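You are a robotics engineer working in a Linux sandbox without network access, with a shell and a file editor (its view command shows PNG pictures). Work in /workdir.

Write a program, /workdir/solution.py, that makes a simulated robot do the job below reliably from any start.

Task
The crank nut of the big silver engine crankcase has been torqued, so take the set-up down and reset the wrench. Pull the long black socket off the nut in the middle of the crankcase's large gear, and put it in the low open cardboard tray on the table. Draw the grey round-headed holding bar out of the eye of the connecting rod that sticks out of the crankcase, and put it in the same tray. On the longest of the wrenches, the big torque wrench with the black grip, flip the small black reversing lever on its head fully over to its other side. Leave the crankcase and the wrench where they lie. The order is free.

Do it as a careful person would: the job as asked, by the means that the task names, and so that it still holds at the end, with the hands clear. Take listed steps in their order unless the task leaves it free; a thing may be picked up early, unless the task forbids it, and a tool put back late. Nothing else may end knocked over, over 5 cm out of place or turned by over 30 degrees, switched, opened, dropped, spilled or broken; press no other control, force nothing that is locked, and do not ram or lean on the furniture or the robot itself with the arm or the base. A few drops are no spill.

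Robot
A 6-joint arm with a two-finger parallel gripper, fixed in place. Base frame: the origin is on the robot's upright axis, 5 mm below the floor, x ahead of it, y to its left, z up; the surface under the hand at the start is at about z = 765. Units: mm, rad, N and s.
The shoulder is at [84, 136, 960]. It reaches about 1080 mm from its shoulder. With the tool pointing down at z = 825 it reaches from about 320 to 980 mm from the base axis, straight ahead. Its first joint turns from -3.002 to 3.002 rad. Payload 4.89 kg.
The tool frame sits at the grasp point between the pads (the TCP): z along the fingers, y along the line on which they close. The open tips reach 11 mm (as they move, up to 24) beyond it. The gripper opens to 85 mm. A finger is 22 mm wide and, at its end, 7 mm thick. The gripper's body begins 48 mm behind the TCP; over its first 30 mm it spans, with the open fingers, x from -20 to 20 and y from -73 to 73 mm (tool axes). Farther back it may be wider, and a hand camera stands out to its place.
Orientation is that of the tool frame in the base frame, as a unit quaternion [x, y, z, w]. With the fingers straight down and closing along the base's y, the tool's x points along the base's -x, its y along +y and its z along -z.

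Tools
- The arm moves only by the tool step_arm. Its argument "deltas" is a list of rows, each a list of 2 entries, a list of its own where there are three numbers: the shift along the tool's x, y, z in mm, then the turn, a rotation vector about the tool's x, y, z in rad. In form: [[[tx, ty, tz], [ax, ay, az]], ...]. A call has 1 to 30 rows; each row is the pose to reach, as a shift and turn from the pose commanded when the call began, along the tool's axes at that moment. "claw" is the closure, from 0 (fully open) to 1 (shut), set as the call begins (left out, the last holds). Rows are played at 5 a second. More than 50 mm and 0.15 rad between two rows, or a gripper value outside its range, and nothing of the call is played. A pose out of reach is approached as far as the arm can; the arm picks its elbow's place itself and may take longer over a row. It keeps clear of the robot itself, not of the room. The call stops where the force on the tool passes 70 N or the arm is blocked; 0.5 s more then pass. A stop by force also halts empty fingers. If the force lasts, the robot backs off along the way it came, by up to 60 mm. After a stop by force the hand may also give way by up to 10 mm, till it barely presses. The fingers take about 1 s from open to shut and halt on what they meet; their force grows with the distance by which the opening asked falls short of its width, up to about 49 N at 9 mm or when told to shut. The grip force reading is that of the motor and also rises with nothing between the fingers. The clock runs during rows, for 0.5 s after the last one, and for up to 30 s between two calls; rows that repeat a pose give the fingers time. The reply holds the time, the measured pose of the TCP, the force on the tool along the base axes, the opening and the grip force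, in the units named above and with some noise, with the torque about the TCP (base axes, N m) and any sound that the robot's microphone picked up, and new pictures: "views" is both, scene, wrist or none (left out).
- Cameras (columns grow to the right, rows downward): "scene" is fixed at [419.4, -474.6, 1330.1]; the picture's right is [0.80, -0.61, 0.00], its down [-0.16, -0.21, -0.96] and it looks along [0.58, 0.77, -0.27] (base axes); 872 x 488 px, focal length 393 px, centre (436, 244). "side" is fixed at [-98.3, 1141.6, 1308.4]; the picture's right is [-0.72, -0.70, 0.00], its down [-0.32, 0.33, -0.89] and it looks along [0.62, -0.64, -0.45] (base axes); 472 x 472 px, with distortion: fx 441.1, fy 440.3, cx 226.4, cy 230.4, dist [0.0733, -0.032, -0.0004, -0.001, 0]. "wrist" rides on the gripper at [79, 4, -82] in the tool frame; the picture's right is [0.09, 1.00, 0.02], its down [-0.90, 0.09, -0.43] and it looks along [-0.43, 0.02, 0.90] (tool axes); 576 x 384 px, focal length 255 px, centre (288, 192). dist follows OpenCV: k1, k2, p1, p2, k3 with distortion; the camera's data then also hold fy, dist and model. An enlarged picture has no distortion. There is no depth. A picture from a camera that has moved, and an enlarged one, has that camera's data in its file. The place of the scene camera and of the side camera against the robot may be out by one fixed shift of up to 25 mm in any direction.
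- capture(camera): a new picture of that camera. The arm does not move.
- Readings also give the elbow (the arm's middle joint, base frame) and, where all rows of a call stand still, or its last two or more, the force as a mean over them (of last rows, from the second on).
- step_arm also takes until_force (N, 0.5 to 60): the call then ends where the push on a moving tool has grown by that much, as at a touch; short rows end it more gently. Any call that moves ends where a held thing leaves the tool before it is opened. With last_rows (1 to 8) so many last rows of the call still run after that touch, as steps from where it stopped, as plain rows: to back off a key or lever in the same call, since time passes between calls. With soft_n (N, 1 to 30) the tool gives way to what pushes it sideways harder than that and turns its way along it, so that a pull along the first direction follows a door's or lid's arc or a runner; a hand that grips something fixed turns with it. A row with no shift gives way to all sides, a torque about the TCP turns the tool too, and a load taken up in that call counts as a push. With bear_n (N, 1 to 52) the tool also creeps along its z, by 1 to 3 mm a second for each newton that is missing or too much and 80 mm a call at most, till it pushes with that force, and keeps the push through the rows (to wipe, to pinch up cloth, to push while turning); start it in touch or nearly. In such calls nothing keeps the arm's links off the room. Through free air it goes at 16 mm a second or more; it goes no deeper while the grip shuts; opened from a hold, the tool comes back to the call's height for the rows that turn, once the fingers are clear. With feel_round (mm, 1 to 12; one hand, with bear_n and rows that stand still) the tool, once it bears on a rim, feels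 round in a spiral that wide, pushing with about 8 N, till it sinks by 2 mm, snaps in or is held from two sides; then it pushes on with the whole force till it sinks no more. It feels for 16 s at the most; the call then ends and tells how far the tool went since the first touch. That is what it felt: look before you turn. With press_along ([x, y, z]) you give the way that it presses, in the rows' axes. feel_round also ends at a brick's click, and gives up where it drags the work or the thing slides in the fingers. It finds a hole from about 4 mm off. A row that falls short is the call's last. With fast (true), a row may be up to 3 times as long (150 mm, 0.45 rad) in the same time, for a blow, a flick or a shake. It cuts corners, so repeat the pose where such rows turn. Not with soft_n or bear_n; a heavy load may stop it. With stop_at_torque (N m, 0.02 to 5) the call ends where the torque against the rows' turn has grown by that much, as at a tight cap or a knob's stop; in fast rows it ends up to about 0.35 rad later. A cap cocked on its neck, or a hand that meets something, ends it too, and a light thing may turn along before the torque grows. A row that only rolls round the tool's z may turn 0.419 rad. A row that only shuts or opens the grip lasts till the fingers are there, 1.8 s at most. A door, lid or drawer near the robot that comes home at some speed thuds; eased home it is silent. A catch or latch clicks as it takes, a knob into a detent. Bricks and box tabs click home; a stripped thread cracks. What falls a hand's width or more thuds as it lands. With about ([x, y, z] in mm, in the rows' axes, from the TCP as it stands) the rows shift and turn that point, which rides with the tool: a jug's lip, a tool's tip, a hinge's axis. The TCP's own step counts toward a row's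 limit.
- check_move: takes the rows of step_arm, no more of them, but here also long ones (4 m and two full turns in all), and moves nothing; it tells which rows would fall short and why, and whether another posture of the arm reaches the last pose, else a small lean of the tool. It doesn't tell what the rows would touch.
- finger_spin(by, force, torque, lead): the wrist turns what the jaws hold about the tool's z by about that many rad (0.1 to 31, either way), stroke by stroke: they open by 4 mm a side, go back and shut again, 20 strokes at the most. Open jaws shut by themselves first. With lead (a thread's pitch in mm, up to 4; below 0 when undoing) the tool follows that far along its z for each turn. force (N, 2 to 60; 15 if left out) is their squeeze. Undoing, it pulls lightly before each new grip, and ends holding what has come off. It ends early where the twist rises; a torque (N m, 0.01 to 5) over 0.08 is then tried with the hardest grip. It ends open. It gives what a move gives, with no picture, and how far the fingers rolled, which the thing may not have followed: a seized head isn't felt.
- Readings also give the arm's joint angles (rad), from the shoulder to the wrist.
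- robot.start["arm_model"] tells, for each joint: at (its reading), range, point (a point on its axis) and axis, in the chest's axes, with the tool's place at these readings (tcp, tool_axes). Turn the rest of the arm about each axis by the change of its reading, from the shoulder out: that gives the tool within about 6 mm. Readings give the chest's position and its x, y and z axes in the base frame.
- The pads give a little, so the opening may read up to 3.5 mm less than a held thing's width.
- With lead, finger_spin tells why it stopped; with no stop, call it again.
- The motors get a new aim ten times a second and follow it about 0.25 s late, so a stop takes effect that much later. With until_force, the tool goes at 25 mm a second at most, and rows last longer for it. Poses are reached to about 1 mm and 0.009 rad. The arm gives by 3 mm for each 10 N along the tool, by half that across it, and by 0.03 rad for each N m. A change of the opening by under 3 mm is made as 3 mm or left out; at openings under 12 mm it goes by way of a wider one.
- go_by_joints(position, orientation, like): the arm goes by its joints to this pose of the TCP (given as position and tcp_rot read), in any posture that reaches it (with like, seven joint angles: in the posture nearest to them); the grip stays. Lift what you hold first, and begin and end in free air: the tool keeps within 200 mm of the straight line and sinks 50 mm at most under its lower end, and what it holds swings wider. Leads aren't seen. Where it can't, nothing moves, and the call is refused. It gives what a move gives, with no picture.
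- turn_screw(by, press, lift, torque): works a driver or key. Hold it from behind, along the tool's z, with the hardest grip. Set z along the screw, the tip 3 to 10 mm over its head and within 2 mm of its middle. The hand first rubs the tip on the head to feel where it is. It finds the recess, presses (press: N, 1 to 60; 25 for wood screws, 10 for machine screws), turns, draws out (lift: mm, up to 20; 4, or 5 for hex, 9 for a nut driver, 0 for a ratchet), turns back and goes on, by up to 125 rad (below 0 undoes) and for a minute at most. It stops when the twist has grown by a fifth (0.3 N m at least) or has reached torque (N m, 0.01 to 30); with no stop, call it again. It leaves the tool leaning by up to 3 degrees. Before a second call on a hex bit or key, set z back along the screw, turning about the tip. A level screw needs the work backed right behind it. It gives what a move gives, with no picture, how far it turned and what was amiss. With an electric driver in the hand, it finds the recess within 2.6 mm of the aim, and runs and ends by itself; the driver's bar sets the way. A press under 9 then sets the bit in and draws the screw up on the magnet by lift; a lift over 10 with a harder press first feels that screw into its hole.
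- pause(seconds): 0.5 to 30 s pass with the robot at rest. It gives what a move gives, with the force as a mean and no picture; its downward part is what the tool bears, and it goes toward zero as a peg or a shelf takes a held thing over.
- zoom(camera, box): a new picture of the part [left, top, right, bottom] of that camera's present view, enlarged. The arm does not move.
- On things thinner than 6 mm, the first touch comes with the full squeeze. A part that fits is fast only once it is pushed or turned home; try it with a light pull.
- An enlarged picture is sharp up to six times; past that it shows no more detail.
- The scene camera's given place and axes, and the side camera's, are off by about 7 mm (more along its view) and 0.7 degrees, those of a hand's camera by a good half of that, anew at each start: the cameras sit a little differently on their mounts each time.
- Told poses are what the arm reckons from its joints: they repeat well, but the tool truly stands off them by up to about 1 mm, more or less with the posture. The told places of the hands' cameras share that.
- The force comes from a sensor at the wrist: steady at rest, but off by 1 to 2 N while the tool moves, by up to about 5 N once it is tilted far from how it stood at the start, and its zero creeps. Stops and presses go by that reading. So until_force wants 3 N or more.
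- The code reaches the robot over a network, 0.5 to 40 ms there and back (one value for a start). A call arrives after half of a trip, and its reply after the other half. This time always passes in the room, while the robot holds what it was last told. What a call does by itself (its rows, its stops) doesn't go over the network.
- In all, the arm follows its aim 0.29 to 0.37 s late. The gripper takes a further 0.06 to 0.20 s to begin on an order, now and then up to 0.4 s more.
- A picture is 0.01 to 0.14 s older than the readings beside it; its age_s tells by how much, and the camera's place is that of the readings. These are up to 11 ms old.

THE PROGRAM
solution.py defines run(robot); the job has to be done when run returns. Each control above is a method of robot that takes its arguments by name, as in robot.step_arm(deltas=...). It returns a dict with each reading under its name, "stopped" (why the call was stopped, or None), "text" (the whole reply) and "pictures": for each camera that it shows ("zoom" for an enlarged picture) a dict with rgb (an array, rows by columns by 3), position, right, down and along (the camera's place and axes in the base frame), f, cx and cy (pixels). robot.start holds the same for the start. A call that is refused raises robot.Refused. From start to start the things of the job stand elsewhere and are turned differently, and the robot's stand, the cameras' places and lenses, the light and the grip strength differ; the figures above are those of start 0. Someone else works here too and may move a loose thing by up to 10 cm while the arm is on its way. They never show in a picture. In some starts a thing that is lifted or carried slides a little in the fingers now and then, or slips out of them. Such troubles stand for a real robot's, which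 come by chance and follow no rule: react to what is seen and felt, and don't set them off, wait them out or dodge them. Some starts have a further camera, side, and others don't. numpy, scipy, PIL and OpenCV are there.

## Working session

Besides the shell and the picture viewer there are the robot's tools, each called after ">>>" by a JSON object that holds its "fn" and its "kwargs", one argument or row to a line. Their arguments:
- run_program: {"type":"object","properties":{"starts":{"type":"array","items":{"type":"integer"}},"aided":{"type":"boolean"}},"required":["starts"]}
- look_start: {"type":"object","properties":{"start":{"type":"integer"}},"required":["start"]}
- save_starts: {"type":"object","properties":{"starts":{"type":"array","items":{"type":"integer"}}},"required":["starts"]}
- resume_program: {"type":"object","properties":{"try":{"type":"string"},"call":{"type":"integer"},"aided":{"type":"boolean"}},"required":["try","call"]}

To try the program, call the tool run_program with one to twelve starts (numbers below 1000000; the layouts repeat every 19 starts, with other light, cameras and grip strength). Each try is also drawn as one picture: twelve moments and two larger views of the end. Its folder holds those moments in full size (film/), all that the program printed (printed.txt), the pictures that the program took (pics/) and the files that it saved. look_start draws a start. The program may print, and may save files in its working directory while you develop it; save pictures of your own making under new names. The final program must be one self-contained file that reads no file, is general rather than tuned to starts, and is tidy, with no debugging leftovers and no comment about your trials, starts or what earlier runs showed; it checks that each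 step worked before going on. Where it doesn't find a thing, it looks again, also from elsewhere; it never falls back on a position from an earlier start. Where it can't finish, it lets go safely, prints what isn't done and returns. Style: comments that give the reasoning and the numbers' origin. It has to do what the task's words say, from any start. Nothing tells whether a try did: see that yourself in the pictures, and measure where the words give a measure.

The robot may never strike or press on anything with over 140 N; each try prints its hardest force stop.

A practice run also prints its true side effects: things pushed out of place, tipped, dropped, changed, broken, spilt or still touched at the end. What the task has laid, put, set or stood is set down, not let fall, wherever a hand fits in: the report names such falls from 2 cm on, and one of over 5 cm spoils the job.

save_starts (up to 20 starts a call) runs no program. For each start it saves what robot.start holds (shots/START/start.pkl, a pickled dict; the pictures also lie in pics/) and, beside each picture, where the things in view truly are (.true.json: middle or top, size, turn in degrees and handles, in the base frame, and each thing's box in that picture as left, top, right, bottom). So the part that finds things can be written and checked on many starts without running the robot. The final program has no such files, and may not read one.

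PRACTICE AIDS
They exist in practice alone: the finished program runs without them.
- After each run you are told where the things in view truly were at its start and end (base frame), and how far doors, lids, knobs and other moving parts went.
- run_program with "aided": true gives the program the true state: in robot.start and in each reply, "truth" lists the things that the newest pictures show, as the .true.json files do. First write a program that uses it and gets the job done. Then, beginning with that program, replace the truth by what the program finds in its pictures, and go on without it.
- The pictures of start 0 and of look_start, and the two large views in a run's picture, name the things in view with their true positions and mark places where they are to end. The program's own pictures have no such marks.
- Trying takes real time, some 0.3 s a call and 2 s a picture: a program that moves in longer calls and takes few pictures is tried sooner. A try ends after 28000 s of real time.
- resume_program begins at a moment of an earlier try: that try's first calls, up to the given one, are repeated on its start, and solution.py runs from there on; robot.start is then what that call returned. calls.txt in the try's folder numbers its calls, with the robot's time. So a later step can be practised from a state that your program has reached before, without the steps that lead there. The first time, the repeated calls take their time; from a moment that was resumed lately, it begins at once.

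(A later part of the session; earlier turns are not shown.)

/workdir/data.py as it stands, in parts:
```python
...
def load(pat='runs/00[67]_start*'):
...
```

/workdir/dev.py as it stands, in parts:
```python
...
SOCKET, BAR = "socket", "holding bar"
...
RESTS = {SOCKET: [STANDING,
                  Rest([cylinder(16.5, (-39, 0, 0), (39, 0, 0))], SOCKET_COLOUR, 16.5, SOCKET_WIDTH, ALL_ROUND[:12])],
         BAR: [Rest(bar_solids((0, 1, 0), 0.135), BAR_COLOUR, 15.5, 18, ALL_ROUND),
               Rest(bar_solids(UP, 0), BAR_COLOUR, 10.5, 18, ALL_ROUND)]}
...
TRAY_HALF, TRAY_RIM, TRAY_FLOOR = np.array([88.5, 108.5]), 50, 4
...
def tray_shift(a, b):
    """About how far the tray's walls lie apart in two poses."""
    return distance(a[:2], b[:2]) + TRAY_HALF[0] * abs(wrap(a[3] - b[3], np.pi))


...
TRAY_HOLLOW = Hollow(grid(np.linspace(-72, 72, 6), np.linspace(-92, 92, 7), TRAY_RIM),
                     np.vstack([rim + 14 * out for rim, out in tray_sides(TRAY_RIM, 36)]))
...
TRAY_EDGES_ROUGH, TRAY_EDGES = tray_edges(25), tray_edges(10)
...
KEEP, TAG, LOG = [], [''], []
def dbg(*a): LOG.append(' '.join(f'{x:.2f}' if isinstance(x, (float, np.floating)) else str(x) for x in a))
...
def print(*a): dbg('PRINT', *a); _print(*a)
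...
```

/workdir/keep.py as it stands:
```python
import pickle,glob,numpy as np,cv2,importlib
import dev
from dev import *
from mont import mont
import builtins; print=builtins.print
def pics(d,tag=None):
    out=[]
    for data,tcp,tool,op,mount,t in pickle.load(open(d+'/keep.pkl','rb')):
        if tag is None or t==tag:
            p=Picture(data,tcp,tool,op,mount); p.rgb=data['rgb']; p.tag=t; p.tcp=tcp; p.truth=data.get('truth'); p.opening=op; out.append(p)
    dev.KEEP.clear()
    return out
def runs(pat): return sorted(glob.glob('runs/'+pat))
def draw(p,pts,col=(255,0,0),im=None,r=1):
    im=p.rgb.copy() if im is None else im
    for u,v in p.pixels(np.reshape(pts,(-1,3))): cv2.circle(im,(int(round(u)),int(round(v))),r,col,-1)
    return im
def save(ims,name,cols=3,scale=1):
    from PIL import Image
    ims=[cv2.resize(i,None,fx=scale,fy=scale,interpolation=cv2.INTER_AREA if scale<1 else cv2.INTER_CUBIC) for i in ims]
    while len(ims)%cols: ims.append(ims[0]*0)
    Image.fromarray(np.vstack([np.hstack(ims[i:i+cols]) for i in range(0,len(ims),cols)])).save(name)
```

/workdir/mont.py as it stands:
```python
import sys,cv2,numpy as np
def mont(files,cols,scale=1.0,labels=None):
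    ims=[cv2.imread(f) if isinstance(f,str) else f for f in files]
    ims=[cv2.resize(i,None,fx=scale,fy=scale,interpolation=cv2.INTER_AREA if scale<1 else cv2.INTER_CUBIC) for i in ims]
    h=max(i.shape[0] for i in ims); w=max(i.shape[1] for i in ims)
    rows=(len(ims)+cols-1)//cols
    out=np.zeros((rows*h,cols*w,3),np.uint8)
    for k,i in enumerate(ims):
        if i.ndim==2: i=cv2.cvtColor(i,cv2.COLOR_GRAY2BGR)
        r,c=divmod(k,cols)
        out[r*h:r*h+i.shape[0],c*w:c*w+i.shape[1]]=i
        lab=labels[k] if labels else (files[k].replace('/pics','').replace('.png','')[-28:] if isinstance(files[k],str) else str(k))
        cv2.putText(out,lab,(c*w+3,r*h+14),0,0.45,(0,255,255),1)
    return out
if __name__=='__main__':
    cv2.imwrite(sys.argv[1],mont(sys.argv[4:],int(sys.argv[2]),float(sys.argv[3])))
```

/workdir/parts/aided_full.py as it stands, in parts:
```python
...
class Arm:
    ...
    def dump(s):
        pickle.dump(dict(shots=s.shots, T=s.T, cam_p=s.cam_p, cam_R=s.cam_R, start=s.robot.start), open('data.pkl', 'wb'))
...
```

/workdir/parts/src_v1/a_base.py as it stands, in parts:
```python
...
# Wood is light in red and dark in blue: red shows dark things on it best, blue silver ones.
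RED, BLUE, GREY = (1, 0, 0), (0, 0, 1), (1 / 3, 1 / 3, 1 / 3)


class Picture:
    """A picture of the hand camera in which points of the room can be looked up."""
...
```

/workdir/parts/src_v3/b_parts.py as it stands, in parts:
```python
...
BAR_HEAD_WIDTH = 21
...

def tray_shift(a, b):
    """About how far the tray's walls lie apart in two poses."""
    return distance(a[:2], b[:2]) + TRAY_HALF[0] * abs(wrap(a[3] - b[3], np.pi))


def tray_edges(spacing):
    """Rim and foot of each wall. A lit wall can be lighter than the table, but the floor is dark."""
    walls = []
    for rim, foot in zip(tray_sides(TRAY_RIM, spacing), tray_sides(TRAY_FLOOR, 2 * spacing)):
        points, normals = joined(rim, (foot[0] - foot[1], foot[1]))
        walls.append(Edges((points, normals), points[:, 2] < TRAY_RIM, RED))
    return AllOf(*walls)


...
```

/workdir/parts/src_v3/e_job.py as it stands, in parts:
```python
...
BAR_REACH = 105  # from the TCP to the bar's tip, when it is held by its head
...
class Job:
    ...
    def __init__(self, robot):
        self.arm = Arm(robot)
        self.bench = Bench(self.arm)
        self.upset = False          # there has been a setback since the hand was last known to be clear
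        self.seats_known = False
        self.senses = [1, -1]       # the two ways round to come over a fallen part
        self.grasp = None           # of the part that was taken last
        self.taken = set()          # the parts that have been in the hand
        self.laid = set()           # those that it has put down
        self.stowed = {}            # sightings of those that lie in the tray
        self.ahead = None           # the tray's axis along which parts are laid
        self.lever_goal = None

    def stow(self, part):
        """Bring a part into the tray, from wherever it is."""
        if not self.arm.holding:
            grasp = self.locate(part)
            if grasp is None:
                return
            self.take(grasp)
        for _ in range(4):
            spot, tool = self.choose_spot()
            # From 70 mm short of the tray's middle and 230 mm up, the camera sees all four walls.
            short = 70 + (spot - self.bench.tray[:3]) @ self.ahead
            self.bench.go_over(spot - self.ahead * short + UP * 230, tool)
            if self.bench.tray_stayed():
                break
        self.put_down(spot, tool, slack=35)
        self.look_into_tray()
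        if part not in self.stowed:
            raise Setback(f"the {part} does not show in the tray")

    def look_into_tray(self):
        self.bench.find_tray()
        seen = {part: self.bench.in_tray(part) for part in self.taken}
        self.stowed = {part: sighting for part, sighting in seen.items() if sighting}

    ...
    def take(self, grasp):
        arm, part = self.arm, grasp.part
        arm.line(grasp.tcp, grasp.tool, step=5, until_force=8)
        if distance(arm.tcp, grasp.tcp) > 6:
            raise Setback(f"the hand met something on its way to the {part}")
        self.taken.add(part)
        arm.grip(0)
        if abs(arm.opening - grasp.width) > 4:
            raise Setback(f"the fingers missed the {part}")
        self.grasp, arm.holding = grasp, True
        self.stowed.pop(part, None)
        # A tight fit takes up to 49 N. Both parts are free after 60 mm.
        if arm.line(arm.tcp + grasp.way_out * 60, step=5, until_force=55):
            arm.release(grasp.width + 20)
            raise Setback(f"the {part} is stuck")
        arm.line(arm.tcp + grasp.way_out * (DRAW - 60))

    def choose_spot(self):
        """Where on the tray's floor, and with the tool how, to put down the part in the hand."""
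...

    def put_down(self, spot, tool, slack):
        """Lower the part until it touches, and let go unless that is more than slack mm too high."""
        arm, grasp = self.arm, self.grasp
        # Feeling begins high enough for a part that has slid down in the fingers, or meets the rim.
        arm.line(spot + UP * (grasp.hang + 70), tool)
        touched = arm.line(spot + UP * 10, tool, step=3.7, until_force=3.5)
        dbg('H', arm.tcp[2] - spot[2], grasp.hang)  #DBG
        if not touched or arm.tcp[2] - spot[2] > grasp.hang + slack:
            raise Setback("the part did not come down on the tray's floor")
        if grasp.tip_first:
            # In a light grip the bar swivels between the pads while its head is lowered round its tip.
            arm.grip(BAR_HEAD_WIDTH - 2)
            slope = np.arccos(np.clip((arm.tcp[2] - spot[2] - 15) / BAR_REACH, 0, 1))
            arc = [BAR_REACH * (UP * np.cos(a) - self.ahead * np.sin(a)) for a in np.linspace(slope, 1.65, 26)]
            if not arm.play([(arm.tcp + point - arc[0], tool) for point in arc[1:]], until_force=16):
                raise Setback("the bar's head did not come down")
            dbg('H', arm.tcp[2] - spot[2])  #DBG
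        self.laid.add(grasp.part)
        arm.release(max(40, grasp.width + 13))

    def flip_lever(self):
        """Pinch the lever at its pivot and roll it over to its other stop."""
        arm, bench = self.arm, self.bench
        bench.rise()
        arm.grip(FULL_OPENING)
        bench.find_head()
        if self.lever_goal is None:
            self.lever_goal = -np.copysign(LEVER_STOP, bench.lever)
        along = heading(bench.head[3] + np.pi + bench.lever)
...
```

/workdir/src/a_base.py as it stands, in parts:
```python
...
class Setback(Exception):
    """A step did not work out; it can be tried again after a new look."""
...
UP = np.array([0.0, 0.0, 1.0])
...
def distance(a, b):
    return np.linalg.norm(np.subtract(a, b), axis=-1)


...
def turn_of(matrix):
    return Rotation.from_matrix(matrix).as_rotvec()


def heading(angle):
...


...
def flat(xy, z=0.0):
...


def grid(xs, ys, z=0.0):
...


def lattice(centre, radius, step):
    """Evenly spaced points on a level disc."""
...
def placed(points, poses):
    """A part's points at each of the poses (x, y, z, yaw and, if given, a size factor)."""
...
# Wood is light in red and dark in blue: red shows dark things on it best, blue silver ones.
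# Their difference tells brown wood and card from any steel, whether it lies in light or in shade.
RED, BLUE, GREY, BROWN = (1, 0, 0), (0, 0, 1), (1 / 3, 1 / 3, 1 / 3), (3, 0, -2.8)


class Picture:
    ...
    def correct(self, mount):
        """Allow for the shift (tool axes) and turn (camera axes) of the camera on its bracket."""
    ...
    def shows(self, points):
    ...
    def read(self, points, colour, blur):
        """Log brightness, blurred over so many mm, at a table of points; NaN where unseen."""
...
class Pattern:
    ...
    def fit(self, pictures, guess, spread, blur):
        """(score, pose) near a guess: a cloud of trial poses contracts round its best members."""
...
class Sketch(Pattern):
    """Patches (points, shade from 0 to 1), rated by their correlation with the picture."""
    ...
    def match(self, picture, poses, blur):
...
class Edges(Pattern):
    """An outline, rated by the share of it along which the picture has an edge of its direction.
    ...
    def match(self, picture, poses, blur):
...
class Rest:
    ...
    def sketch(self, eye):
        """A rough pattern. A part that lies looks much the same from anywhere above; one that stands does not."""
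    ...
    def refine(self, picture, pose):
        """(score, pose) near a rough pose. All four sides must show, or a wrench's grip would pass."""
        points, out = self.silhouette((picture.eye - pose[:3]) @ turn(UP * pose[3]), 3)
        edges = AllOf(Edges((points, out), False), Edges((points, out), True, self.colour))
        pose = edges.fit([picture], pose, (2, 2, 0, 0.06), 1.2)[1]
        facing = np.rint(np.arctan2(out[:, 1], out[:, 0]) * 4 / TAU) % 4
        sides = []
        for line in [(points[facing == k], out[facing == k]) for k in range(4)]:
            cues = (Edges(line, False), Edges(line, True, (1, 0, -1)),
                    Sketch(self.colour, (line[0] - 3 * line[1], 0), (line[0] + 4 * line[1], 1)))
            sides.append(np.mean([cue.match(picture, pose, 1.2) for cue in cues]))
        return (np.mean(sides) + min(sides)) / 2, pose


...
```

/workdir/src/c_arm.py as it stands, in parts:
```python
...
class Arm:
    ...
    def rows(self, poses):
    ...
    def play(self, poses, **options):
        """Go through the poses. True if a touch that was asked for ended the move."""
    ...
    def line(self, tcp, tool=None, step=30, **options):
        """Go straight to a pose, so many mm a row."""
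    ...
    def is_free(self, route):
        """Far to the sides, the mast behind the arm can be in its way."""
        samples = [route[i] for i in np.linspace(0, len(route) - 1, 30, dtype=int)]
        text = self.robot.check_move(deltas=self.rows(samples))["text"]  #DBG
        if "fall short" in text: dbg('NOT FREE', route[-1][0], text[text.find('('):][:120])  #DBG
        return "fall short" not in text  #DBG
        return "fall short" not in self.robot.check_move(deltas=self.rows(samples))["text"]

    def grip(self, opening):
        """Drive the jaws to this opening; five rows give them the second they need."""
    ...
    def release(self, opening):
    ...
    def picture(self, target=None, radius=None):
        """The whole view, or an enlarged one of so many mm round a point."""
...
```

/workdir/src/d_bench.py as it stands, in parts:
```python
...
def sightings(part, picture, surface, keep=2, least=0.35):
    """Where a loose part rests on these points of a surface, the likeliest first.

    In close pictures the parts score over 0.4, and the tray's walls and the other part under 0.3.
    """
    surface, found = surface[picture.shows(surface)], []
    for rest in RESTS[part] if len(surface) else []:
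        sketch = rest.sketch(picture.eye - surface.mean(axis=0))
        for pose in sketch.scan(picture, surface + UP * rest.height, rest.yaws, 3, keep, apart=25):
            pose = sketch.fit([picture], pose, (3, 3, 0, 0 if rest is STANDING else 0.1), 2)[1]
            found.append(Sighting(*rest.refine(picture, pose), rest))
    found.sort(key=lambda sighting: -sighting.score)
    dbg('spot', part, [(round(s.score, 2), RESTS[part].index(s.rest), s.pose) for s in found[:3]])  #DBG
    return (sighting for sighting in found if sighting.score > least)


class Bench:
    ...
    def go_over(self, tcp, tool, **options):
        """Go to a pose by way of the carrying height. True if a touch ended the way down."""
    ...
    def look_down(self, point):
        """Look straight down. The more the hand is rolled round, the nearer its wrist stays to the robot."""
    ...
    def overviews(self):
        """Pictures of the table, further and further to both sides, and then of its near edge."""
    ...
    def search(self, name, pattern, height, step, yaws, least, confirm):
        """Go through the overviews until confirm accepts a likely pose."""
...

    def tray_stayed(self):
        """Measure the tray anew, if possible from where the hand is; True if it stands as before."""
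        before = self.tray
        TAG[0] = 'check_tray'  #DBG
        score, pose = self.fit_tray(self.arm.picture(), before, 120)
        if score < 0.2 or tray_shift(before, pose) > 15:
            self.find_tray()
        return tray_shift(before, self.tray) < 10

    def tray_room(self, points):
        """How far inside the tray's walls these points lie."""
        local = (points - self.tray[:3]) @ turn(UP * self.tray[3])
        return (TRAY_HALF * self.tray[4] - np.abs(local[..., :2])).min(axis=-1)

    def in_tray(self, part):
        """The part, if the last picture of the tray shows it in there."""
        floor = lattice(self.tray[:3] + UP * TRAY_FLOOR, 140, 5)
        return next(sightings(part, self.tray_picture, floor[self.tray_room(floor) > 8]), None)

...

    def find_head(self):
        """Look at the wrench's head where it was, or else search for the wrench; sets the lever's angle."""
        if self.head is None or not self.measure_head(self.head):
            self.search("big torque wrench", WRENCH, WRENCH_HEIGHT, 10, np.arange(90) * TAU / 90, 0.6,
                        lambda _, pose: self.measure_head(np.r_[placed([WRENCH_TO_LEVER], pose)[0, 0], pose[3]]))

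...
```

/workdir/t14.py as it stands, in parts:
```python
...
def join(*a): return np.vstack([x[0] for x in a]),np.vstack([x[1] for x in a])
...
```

```bash
cd /workdir && cat > t47.py <<'EOF'
from keep import *
C=pickle.load(open('v/cands.pkl','rb')); rows=[]; last=None
def likeness(p,views,pose,rest,colour,blur,mx=10,my=26):
    points=placed(grid(np.arange(rest.span[0]-mx,rest.span[1]+mx+1,6),np.arange(-my,my+1,my/4)),pose)
    now=p.read(points,colour,blur)[0]; seen=np.isfinite(now)
    look=Sketch(colour,(points[0][seen],now[seen]))
    sh=flat(lattice(np.zeros(3),8,2),0)
    return max(look.match(v,sh,blur).max() for v in views)
for d,i,tag,first,part,score,pose,r,dist in C:
    if d!=last: P=pics(d); last=d
    if 20<dist<70: continue
    rest=RESTS[part][r]; views=[P[j] for j in first]
    for v in views: v.correct(np.r_[(P[i].eye-P[i].told_eye)@P[i].tool,turn_of(P[i].told_axes.T@P[i].axes)])
    old=max(rest.sketch(v.eye-pose[:3]).match(v,pose,2)[0] for v in views)
    rows.append([dist<20,tag=='fallen',part==BAR,score,old]+[likeness(P[i],views,pose,rest,c,2.5) for c in (RED,(1,0,-1),rest.colour)])
R=np.array(rows,float); pickle.dump(R,open('v/R.pkl','wb'))
for bar in (0,1):
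  for close in (0,1):
    for t in (1,0):
        m=(R[:,0]==t)&(R[:,1]==close)&(R[:,2]==bar)&(R[:,3]>(0.33 if close else 0.25))
        if m.any(): print('bar' if bar else 'sock','close' if close else 'over','TRUE ' if t else 'false',m.sum(),*[np.percentile(R[m,c],[0,10,50,90,100]) for c in range(3,8)])
EOF
timeout 570 python t47.py 2>&1 | tail -30
```

```text
sock over TRUE  32 [0.29 0.38 0.57 0.65 0.67] [-0.22 -0.19  0.    0.15  0.25] [-0.11  0.05  0.32  0.54  0.67] [-0.03  0.02  0.07  0.21  0.37] [-0.17  0.04  0.24  0.47  0.63]
sock over false 132 [0.25 0.27 0.33 0.45 0.55] [0.25 0.57 0.78 0.85 0.89] [0.65 0.81 0.88 0.93 0.96] [0.55 0.66 0.7  0.75 0.93] [0.75 0.9  0.92 0.94 0.97]
sock close TRUE  12 [0.35 0.62 0.7  0.8  0.81] [-0.24 -0.24 -0.05  0.01  0.05] [-0.14 -0.01  0.25  0.53  0.6 ] [-0.03  0.    0.02  0.06  0.27] [-0.17 -0.02  0.14  0.34  0.46]
sock close false 21 [0.33 0.34 0.35 0.56 0.57] [-0.25 -0.02  0.77  0.81  0.82] [0.05 0.05 0.72 0.9  0.9 ] [-0.01 -0.    0.6   0.72  0.72] [0.05 0.19 0.85 0.92 0.92]
bar over TRUE  9 [0.26 0.31 0.41 0.48 0.5 ] [-0.07 -0.04 -0.02  0.02  0.04] [0.1  0.23 0.45 0.52 0.57] [0.01 0.03 0.05 0.06 0.07] [0.05 0.07 0.31 0.34 0.37]
bar over false 33 [0.25 0.26 0.28 0.33 0.34] [-0.02  0.59  0.72  0.79  0.82] [0.02 0.61 0.89 0.97 0.98] [0.02 0.55 0.65 0.79 0.81] [0.44 0.79 0.86 0.97 0.97]
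bar close TRUE  14 [0.35 0.37 0.41 0.51 0.55] [-0.07 -0.04  0.01  0.03  0.04] [0.1  0.11 0.46 0.49 0.51] [-0.13 -0.12 -0.08  0.02  0.03] [-0.02 -0.02  0.11  0.19  0.19]
bar close false 15 [0.33 0.33 0.35 0.4  0.42] [-0.25 -0.16  0.01  0.6   0.78] [0.08 0.1  0.16 0.78 0.87] [0.01 0.22 0.27 0.67 0.7 ] [0.27 0.28 0.4  0.77 0.79]
```

```bash
cd /workdir && cat > t48.py <<'EOF'
from keep import *
exec(open('t47.py').read().split('for d,i,tag')[0])
ims=[]
for d,i,tag,first,part,score,pose,r,dist in C:
    if d!=last: P=pics(d); last=d
    if 20<dist<70: continue
    rest=RESTS[part][r]; views=[P[j] for j in first]
    for v in views: v.correct(np.r_[(P[i].eye-P[i].told_eye)@P[i].tool,turn_of(P[i].told_axes.T@P[i].axes)])
    l=likeness(P[i],views,pose,rest,(1,0,-1),2.5)
    pts=placed(grid(np.linspace(*rest.span,9),(-15,0,15)),pose)[0]
    vis=max(v.shows(pts).mean() for v in views)
    if (dist>70 and l<0.55 and score>(0.33 if tag=='fallen' else .25)) or (dist<20 and vis<1):
        print(d[5:],i,tag,part,round(score,2),pose,'T' if dist<20 else 'f','like',round(l,2),'vis',round(vis,2))
        if dist>70 and len(ims)<6 and (not ims or distance(pose[:2],lp[:2])>60): ims+=[cv2.resize(draw(P[i],pts),(576,384)),draw(views[-1],pts)]; lp=pose
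save(ims,'v/a.png',2,0.8)
EOF
timeout 570 python t48.py 2>&1 | tail -40
```

```text
013_start115 14 overview holding bar 0.29 [521.97 299.44 778.61   5.44] f like 0.02 vis 1.0
013_start115 15 fallen holding bar 0.35 [518.35 294.03 778.61   5.44] f like 0.01 vis 1.0
013_start124 15 fallen holding bar 0.33 [ 599.57 -374.74  769.09    0.31] f like 0.51 vis 1.0
013_start125 15 fallen socket 0.56 [586.83 505.36 776.17   2.01] f like -0.01 vis 1.0
013_start125 21 overview holding bar 0.32 [692.5  148.64 775.17   1.07] f like 0.55 vis 1.0
013_start125 22 fallen socket 0.57 [586.97 504.83 776.17   2.01] f like -0.01 vis 1.0
014_start112 15 overview holding bar 0.28 [791.33 295.91 764.66   4.13] f like 0.51 vis 1.0
014_start125 15 fallen socket 0.54 [687.69 572.44 776.15   2.67] f like 0.0 vis 1.0
014_start125 22 fallen socket 0.54 [687.05 572.34 776.15   2.66] f like 0.0 vis 1.0
014_start125 29 fallen socket 0.55 [687.18 572.   776.15   2.67] f like 0.0 vis 1.0
014_start125 36 fallen socket 0.54 [687.09 572.37 776.15   2.66] f like -0.0 vis 1.0
015_start125 16 fallen holding bar 0.4 [740.95 464.18 775.31   3.59] f like 0.53 vis 1.0
015_start125 53 fallen holding bar 0.36 [741.15 464.76 775.31   3.6 ] f like 0.54 vis 1.0
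015_start127 17 fallen socket 0.57 [365.56 809.73 779.06   2.42] f like 0.19 vis 1.0
015_start127 27 overview socket 0.32 [299.39 766.62 779.06   1.07] f like 0.55 vis 1.0
015_start127 27 overview holding bar 0.26 [319.14 807.83 773.06   4.29] f like 0.51 vis 1.0
020_start135 23 fallen holding bar 0.38 [ 720.17 -698.25  778.59    4.71] f like 0.27 vis 0.48
020_start135 23 fallen holding bar 0.35 [ 720.11 -707.97  778.59    4.71] f like 0.25 vis 0.44
020_start135 23 fallen holding bar 0.34 [ 719.2  -724.38  778.59    1.57] f like 0.23 vis 0.37
020_start135 40 fallen holding bar 0.35 [ 720.42 -707.76  778.59    4.7 ] f like 0.22 vis 0.44
020_start135 40 fallen holding bar 0.35 [ 720.43 -707.72  778.59    4.7 ] f like 0.22 vis 0.44
020_start135 52 fallen holding bar 0.39 [ 720.37 -693.98  778.59    4.7 ] f like 0.25 vis 0.56
020_start135 52 fallen holding bar 0.34 [ 720.26 -680.7   778.59    4.7 ] f like 0.27 vis 0.67
```

View /workdir/v/a.png

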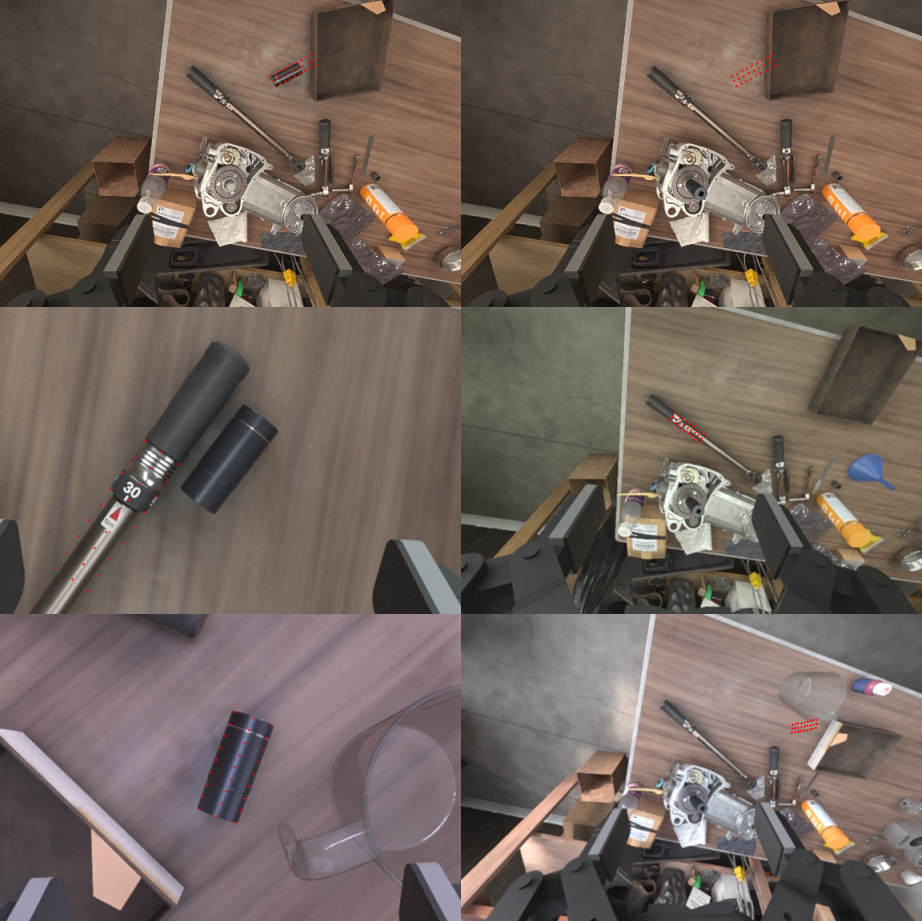

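```bash
cd /workdir && python - <<'EOF'
p='src/c_arm.py'; s=open(p).read()
s=s.replace('''        return "fall short" not in text  #DBG
        return "fall short" not in self.robot''','''        return "robot's body" not in text  #DBG
        return "robot's body" not in self.robot''')
s=s.replace('''if "fall short" in text: dbg''','''if "fall short" in text and "joint 6" not in text: dbg''')
open(p,'w').write(s)

p='src/d_bench.py'; s=open(p).read()
a=s.index("    def in_tray(self, part):"); b=s.index("    def find_head(self):")
s=s[:a]+'''    def in_tray(self, part, laid_at):
        """The part, if the last picture of the tray shows it in there.

        Where the hand has laid it, a poorer likeness will do: shade or the tray's torn flap may hide some of it.
        """
        floor = lattice(self.tray[:3] + UP * TRAY_FLOOR, 140, 5)
        found = sightings(part, self.tray_picture, floor[self.tray_room(floor) > 8])
        if not found and laid_at is not None:
            found = sightings(part, self.tray_picture, lattice(laid_at, 25, 5), least=0.2)
        return found[0] if found else None

    def is_new(self, sighting, picture):
        """What lay there from the beginning is a look-alike, such as a wrench's grip."""
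        score, pose, rest = sighting
        patch = placed(grid(np.arange(rest.span[0] - 10, rest.span[1] + 11, 6), np.linspace(-26, 26, 9)), pose)
        if not any(view.shows(patch).all() for view in self.first_views) and score < 0.5:
            return False
        shades = picture.read(patch, TINT, 2.5)
        look = Sketch(TINT, (patch[np.isfinite(shades)], shades[np.isfinite(shades)]))
        shifts = flat(lattice(np.zeros(3), 8, 2))
        dbg('new?', pose, [look.match(view, shifts, 2.5).max() for view in self.first_views])  #DBG
        # A place that has not changed matches its old picture by over 0.5.
        return all(look.match(view, shifts, 2.5).max() < 0.44 for view in self.first_views)

    def find_fallen(self, part):
        """Look over the table for a part that has slipped out; None if it shows nowhere."""
        def new(picture, *where):
            return [sighting for sighting in sightings(part, picture, *where) if self.is_new(sighting, picture)]

        table = lattice(self.arm.model.base + UP * self.table, 1000, 6)
        for view in self.first_views:
            view.correct(self.arm.mount)
        for overview in self.overviews():
            for rough in new(overview, table, 5, 0.25):
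                place = np.r_[rough.pose[:2], self.table]
                near = distance(table, place) < 40
                if near.any() and self.look_down(place):
                    TAG[0] = 'fallen'  #DBG
                    for sighting in new(self.arm.picture(place, 120), table[near]):
                        return sighting
                table = table[~near]
        return None

'''+s[b:]
s=s.replace("    return (sighting for sighting in found if sighting.score > least)","    return [sighting for sighting in found if sighting.score > least]")
open(p,'w').write(s)

p='src/a_base.py'; s=open(p).read()
s=s.replace('''# Their difference tells brown wood and card from any steel, whether it lies in light or in shade.
RED, BLUE, GREY, BROWN = (1, 0, 0), (0, 0, 1), (1 / 3, 1 / 3, 1 / 3), (3, 0, -2.8)
''','''RED, BLUE, GREY = (1, 0, 0), (0, 0, 1), (1 / 3, 1 / 3, 1 / 3)
# Their difference tells brown wood and card from any steel, whether it lies in light or in shade.
TINT, BROWN = (1, 0, -1), (3, 0, -2.8)
''')
s=s.replace("Edges(line, True, (1, 0, -1))","Edges(line, True, TINT)")
open(p,'w').write(s)
EOF
./build.sh dev; cat > t49.py <<'EOF'
from keep import *
import re
rng=np.random.default_rng(0); A=[];B=[]
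for d in runs('01[0-5]_start*')+runs('020_start*'):
    log=open(d+'/log.txt').read(); m=re.search(r'^tray ([\d.]+) \[([^\]]*)\]',log,re.M)
    if not m or d.endswith('015_start128'): continue
    tray=np.array([float(x) for x in m[2].split()])
    if len(tray)<5: continue
    for p in pics(d,'check_tray')[:2]:
        def local(t):
            e,pose=TRAY_EDGES.fit([p],t,(3,3,0,0.02,0),1); h=TRAY_HOLLOW.match(p,pose,2.5)[0]
            return e,h,np.sqrt(max(e,0)*max(h,0)),tray_shift(t,pose)
        a=local(tray); A.append(a); bs=[]
        for k in range(6):
            ang=tray[3]+k*np.pi/2 if k<4 else rng.uniform(0,7); t=tray.copy(); t[:3]+=heading(ang)*rng.uniform(25,100); bs.append(local(t))
        B+=bs
        if a[2]<0.3 or a[3]>10: print(d,p.opening,np.array(a))
A=np.array(A);B=np.array(B)
print(len(A),np.percentile(A,[0,5,20,50,95,100],axis=0).T); B=B[B[:,3]<12]; print(len(B),np.percentile(B,[50,90,95,99,100],axis=0).T)
EOF
timeout 570 python t49.py
```

```text
1216 solution.py
runs/010_start109 35.2 [0.15 0.16 0.15 6.39]
runs/010_start109 35.2 [0.14 0.18 0.16 3.23]
runs/010_start200003 35.6 [0.32 0.27 0.3  2.71]
runs/010_start311111 35.6 [0.32 0.2  0.25 9.77]
runs/010_start420007 35.7 [0.25 0.34 0.29 2.17]
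runs/010_start533333 35.2 [0.23 0.23 0.23 5.18]
runs/010_start533333 34.8 [0.19 0.22 0.2  3.54]
runs/010_start640001 35.6 [0.3  0.28 0.29 9.43]
runs/011_start112 35.9 [0.25 0.26 0.25 6.18]
runs/011_start112 18.4 [0.22 0.34 0.27 2.35]
runs/011_start113 35.9 [0.25 0.3  0.27 5.15]
runs/011_start114 36.0 [0.28 0.21 0.25 4.1 ]
runs/011_start115 35.9 [0.22 0.33 0.27 8.07]
runs/011_start116 18.8 [ 0.26  0.34  0.3  12.27]
runs/011_start117 20.8 [ 0.08  0.07  0.08 21.89]
runs/012_start118 34.8 [0.23 0.35 0.28 7.66]
runs/012_start118 20.8 [0.23 0.37 0.29 6.01]
runs/012_start121 35.5 [0.26 0.32 0.29 3.05]
runs/012_start122 35.6 [0.19 0.3  0.24 3.5 ]
runs/013_start112 35.6 [0.25 0.25 0.25 7.27]
runs/013_start114 36.0 [0.27 0.21 0.24 3.05]
runs/013_start115 35.9 [0.16 0.3  0.22 9.07]
runs/013_start115 21.2 [ 0.17  0.43  0.27 10.98]
runs/013_start117 20.8 [0.19 0.41 0.28 3.6 ]
runs/013_start125 36.0 [0.25 0.3  0.27 5.51]
runs/014_start112 31.3 [0.27 0.23 0.25 2.41]
runs/014_start112 18.1 [0.23 0.38 0.29 1.38]
runs/014_start114 18.8 [0.22 0.29 0.25 1.85]
runs/014_start125 18.9 [0.21 0.41 0.29 2.51]
runs/014_start126 36.0 [ 0.08  0.    0.01 20.8 ]
runs/014_start126 18.5 [0.04 0.   0.   8.15]
runs/014_start127 18.8 [0.26 0.27 0.26 5.67]
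runs/015_start125 18.9 [0.2  0.43 0.29 7.39]
runs/015_start127 32.8 [0.21 0.23 0.22 4.68]
runs/015_start127 18.4 [0.25 0.27 0.26 2.5 ]
runs/020_start128 35.6 [0.21 0.28 0.25 1.38]
runs/020_start143 34.7 [0.23 0.28 0.26 5.34]
runs/020_start146 35.6 [0.28 0.26 0.27 6.29]
runs/020_start173 35.5 [0.23 0.35 0.29 8.59]
71 [[ 0.04  0.14  0.22  0.26  0.37  0.56]
 [ 0.    0.17  0.26  0.34  0.45  0.51]
 [ 0.    0.15  0.25  0.29  0.39  0.54]
 [ 1.38  1.75  2.5   5.13 10.38 21.89]]
294 [[ 0.12  0.16  0.18  0.21  0.28]
 [ 0.13  0.23  0.27  0.35  0.44]
 [ 0.11  0.18  0.19  0.25  0.3 ]
 [ 6.99 10.77 11.34 11.78 12.  ]]
```

```bash
cd /workdir && python - <<'EOF'
p='src/d_bench.py'; s=open(p).read()
a=s.index("    def tray_stayed(self):"); b=s.index("    def tray_room(self, points):")
s=s[:a]+s[b:]
s=s.replace('''        found = sightings(part, self.tray_picture, floor[self.tray_room(floor) > 8])
        if not found and laid_at is not None:
            found = sightings(part, self.tray_picture, lattice(laid_at, 25, 5), least=0.2)
''','''        floor = floor[self.tray_room(floor) > 8]
        found = sightings(part, self.tray_picture, floor)
        if not found and laid_at is not None:
            found = sightings(part, self.tray_picture, floor[distance(floor, laid_at) < 25], least=0.2)
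''')
open(p,'w').write(s)
p='src/b_parts.py'; s=open(p).read()
a=s.index("def tray_shift(a, b):"); b=s.index("def tray_edges(spacing):")
s=s[:a]+s[b:]
open(p,'w').write(s)

p='src/e_job.py'; s=open(p).read()
s=s.replace('''        for _ in range(4):
            spot, tool = self.choose_spot()
            # From 70 mm short of the tray's middle and 230 mm up, the camera sees all four walls.
            short = 70 + (spot - self.bench.tray[:3]) @ self.ahead
            self.bench.go_over(spot - self.ahead * short + UP * 230, tool)
            if self.bench.tray_stayed():
                break
        self.put_down(spot, tool, slack=35)
''','''        self.look_into_tray()
        self.put_down()
''')
s=s.replace("self.bench.in_tray(part) for part","self.bench.in_tray(part, self.laid.get(part)) for part")
s=s.replace('''        self.laid = set()           # those that it has put down
''','''        self.laid = {}              # where it has put them down
''')
s=s.replace('''        self.grasp = None           # of the part that was taken last
''','''        self.grasp = None           # of the part that was taken last
        self.sag = 0                # how far that part may have slid down in the fingers
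''')
s=s.replace('''        self.grasp, arm.holding = grasp, True
        self.stowed.pop(part, None)
''','''        self.grasp, self.sag, arm.holding = grasp, 35, True
        self.stowed.pop(part, None)
        self.laid.pop(part, None)
''')
a=s.index("    def put_down(self, spot, tool, slack):"); b=s.index("    def flip_lever(self):")
s=s[:a]+'''    def put_down(self):
        """Lower the part in the hand until it touches the tray's floor, and let go."""
        arm, grasp = self.arm, self.grasp
        spot, tool = self.choose_spot()
        # Feeling begins high enough for a part that has slid down in the fingers, or meets the rim.
        self.bench.go_over(spot + UP * (grasp.hang + 70), tool)
        touched = arm.line(spot + UP * 10, tool, step=3.7, until_force=3.5)
        dbg('H', arm.tcp[2] - spot[2], grasp.hang)  #DBG
        if not touched or arm.tcp[2] - spot[2] > grasp.hang + self.sag:
            # If it is the same after a new look at the tray, it was not the rim but the part that had slid.
            self.sag = 60
            raise Setback("the part did not come down on the tray's floor")
        if grasp.tip_first:
            self.lay_over(spot + self.ahead * grasp.span[1], tool)
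        self.laid[grasp.part] = spot + self.ahead * np.mean(grasp.span)
        arm.release(max(40, grasp.width + 13))

    def lay_over(self, tip, tool):
        """In a light grip the bar swivels between the pads while its head is lowered round its tip."""
        arm = self.arm
        # The height of the touch tells how steeply the bar hangs. The TCP rides 15 mm over its axis.
        height = arm.tcp[2] - tip[2] - 15
        radius = max(BAR_REACH, height)
        arc = [tip + UP * 15 + radius * (UP * np.cos(slope) - self.ahead * np.sin(slope))
               for slope in np.linspace(np.arccos(height / radius), 1.65, 26)]
        # The tip of a bar that has sagged is first lifted to its place, or the head would end at the wall.
        if distance(arm.tcp, arc[0]) > 8:
            arm.line(arm.tcp + UP * 8, tool)
            arm.line(arc[0] + UP * 8, tool, step=5, until_force=5)
            arm.line(arc[0], tool, step=2, until_force=5)
        arm.grip(BAR_HEAD_WIDTH - 2)
        touched = arm.play([(point, tool) for point in arc[1:]], until_force=16)
        dbg('H', arm.tcp[2] - tip[2])  #DBG
        # With its head on the floor, the bar holds the TCP 33 mm up, and 15 more if it has slid.
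        if not touched or arm.tcp[2] - tip[2] > 53:
            raise Setback("the bar's head did not come down")

'''+s[b:]
s=s.replace('''            spot, tool = self.choose_spot()
            self.bench.go_over(spot + UP * (self.grasp.hang + 70), tool)
            self.put_down(spot, tool, slack=70)
''','''            self.put_down()
''')
open(p,'w').write(s)
EOF
./build.sh dev; cat > summ.py <<'EOF'
import sys,re,glob
for d in sorted(sum([glob.glob('runs/%s_start*'%a) for a in sys.argv[1:]],[])):
    L=open(d+'/log.txt').read()
    f=lambda pat:' '.join(re.findall(pat,L,re.M))
    print(d[5:],'L%d'%(int(d.split('start')[1])%19),'H',f(r'^H (-?\d+)'),'|tray',f(r'^tray 0?([\d.]+) '),'|s',f(r'^spot socket \[\(0?([\d.-]+)'),'|b',f(r'^spot holding bar \[\(0?([\d.-]+)'),'|seat',f(r'^(?:socket top|bar hole) 0?([\d.-]+)'),'|chk',f(r'^check case 0?([\d.]+)'),'|head',f(r'^(?:head|near) 0?([\d.-]+)'),'|lev',f(r'^lever [\d.]+ ([\d.-]+)\d'),'|g',re.findall(r"'claw': 1.0.* g (\d+)",L)[:1],'NF' if 'NOT FREE' in L else '',f(r'^PRINT (Setback.*|Not.*)'))
EOF
```

```text
1214 solution.py
```

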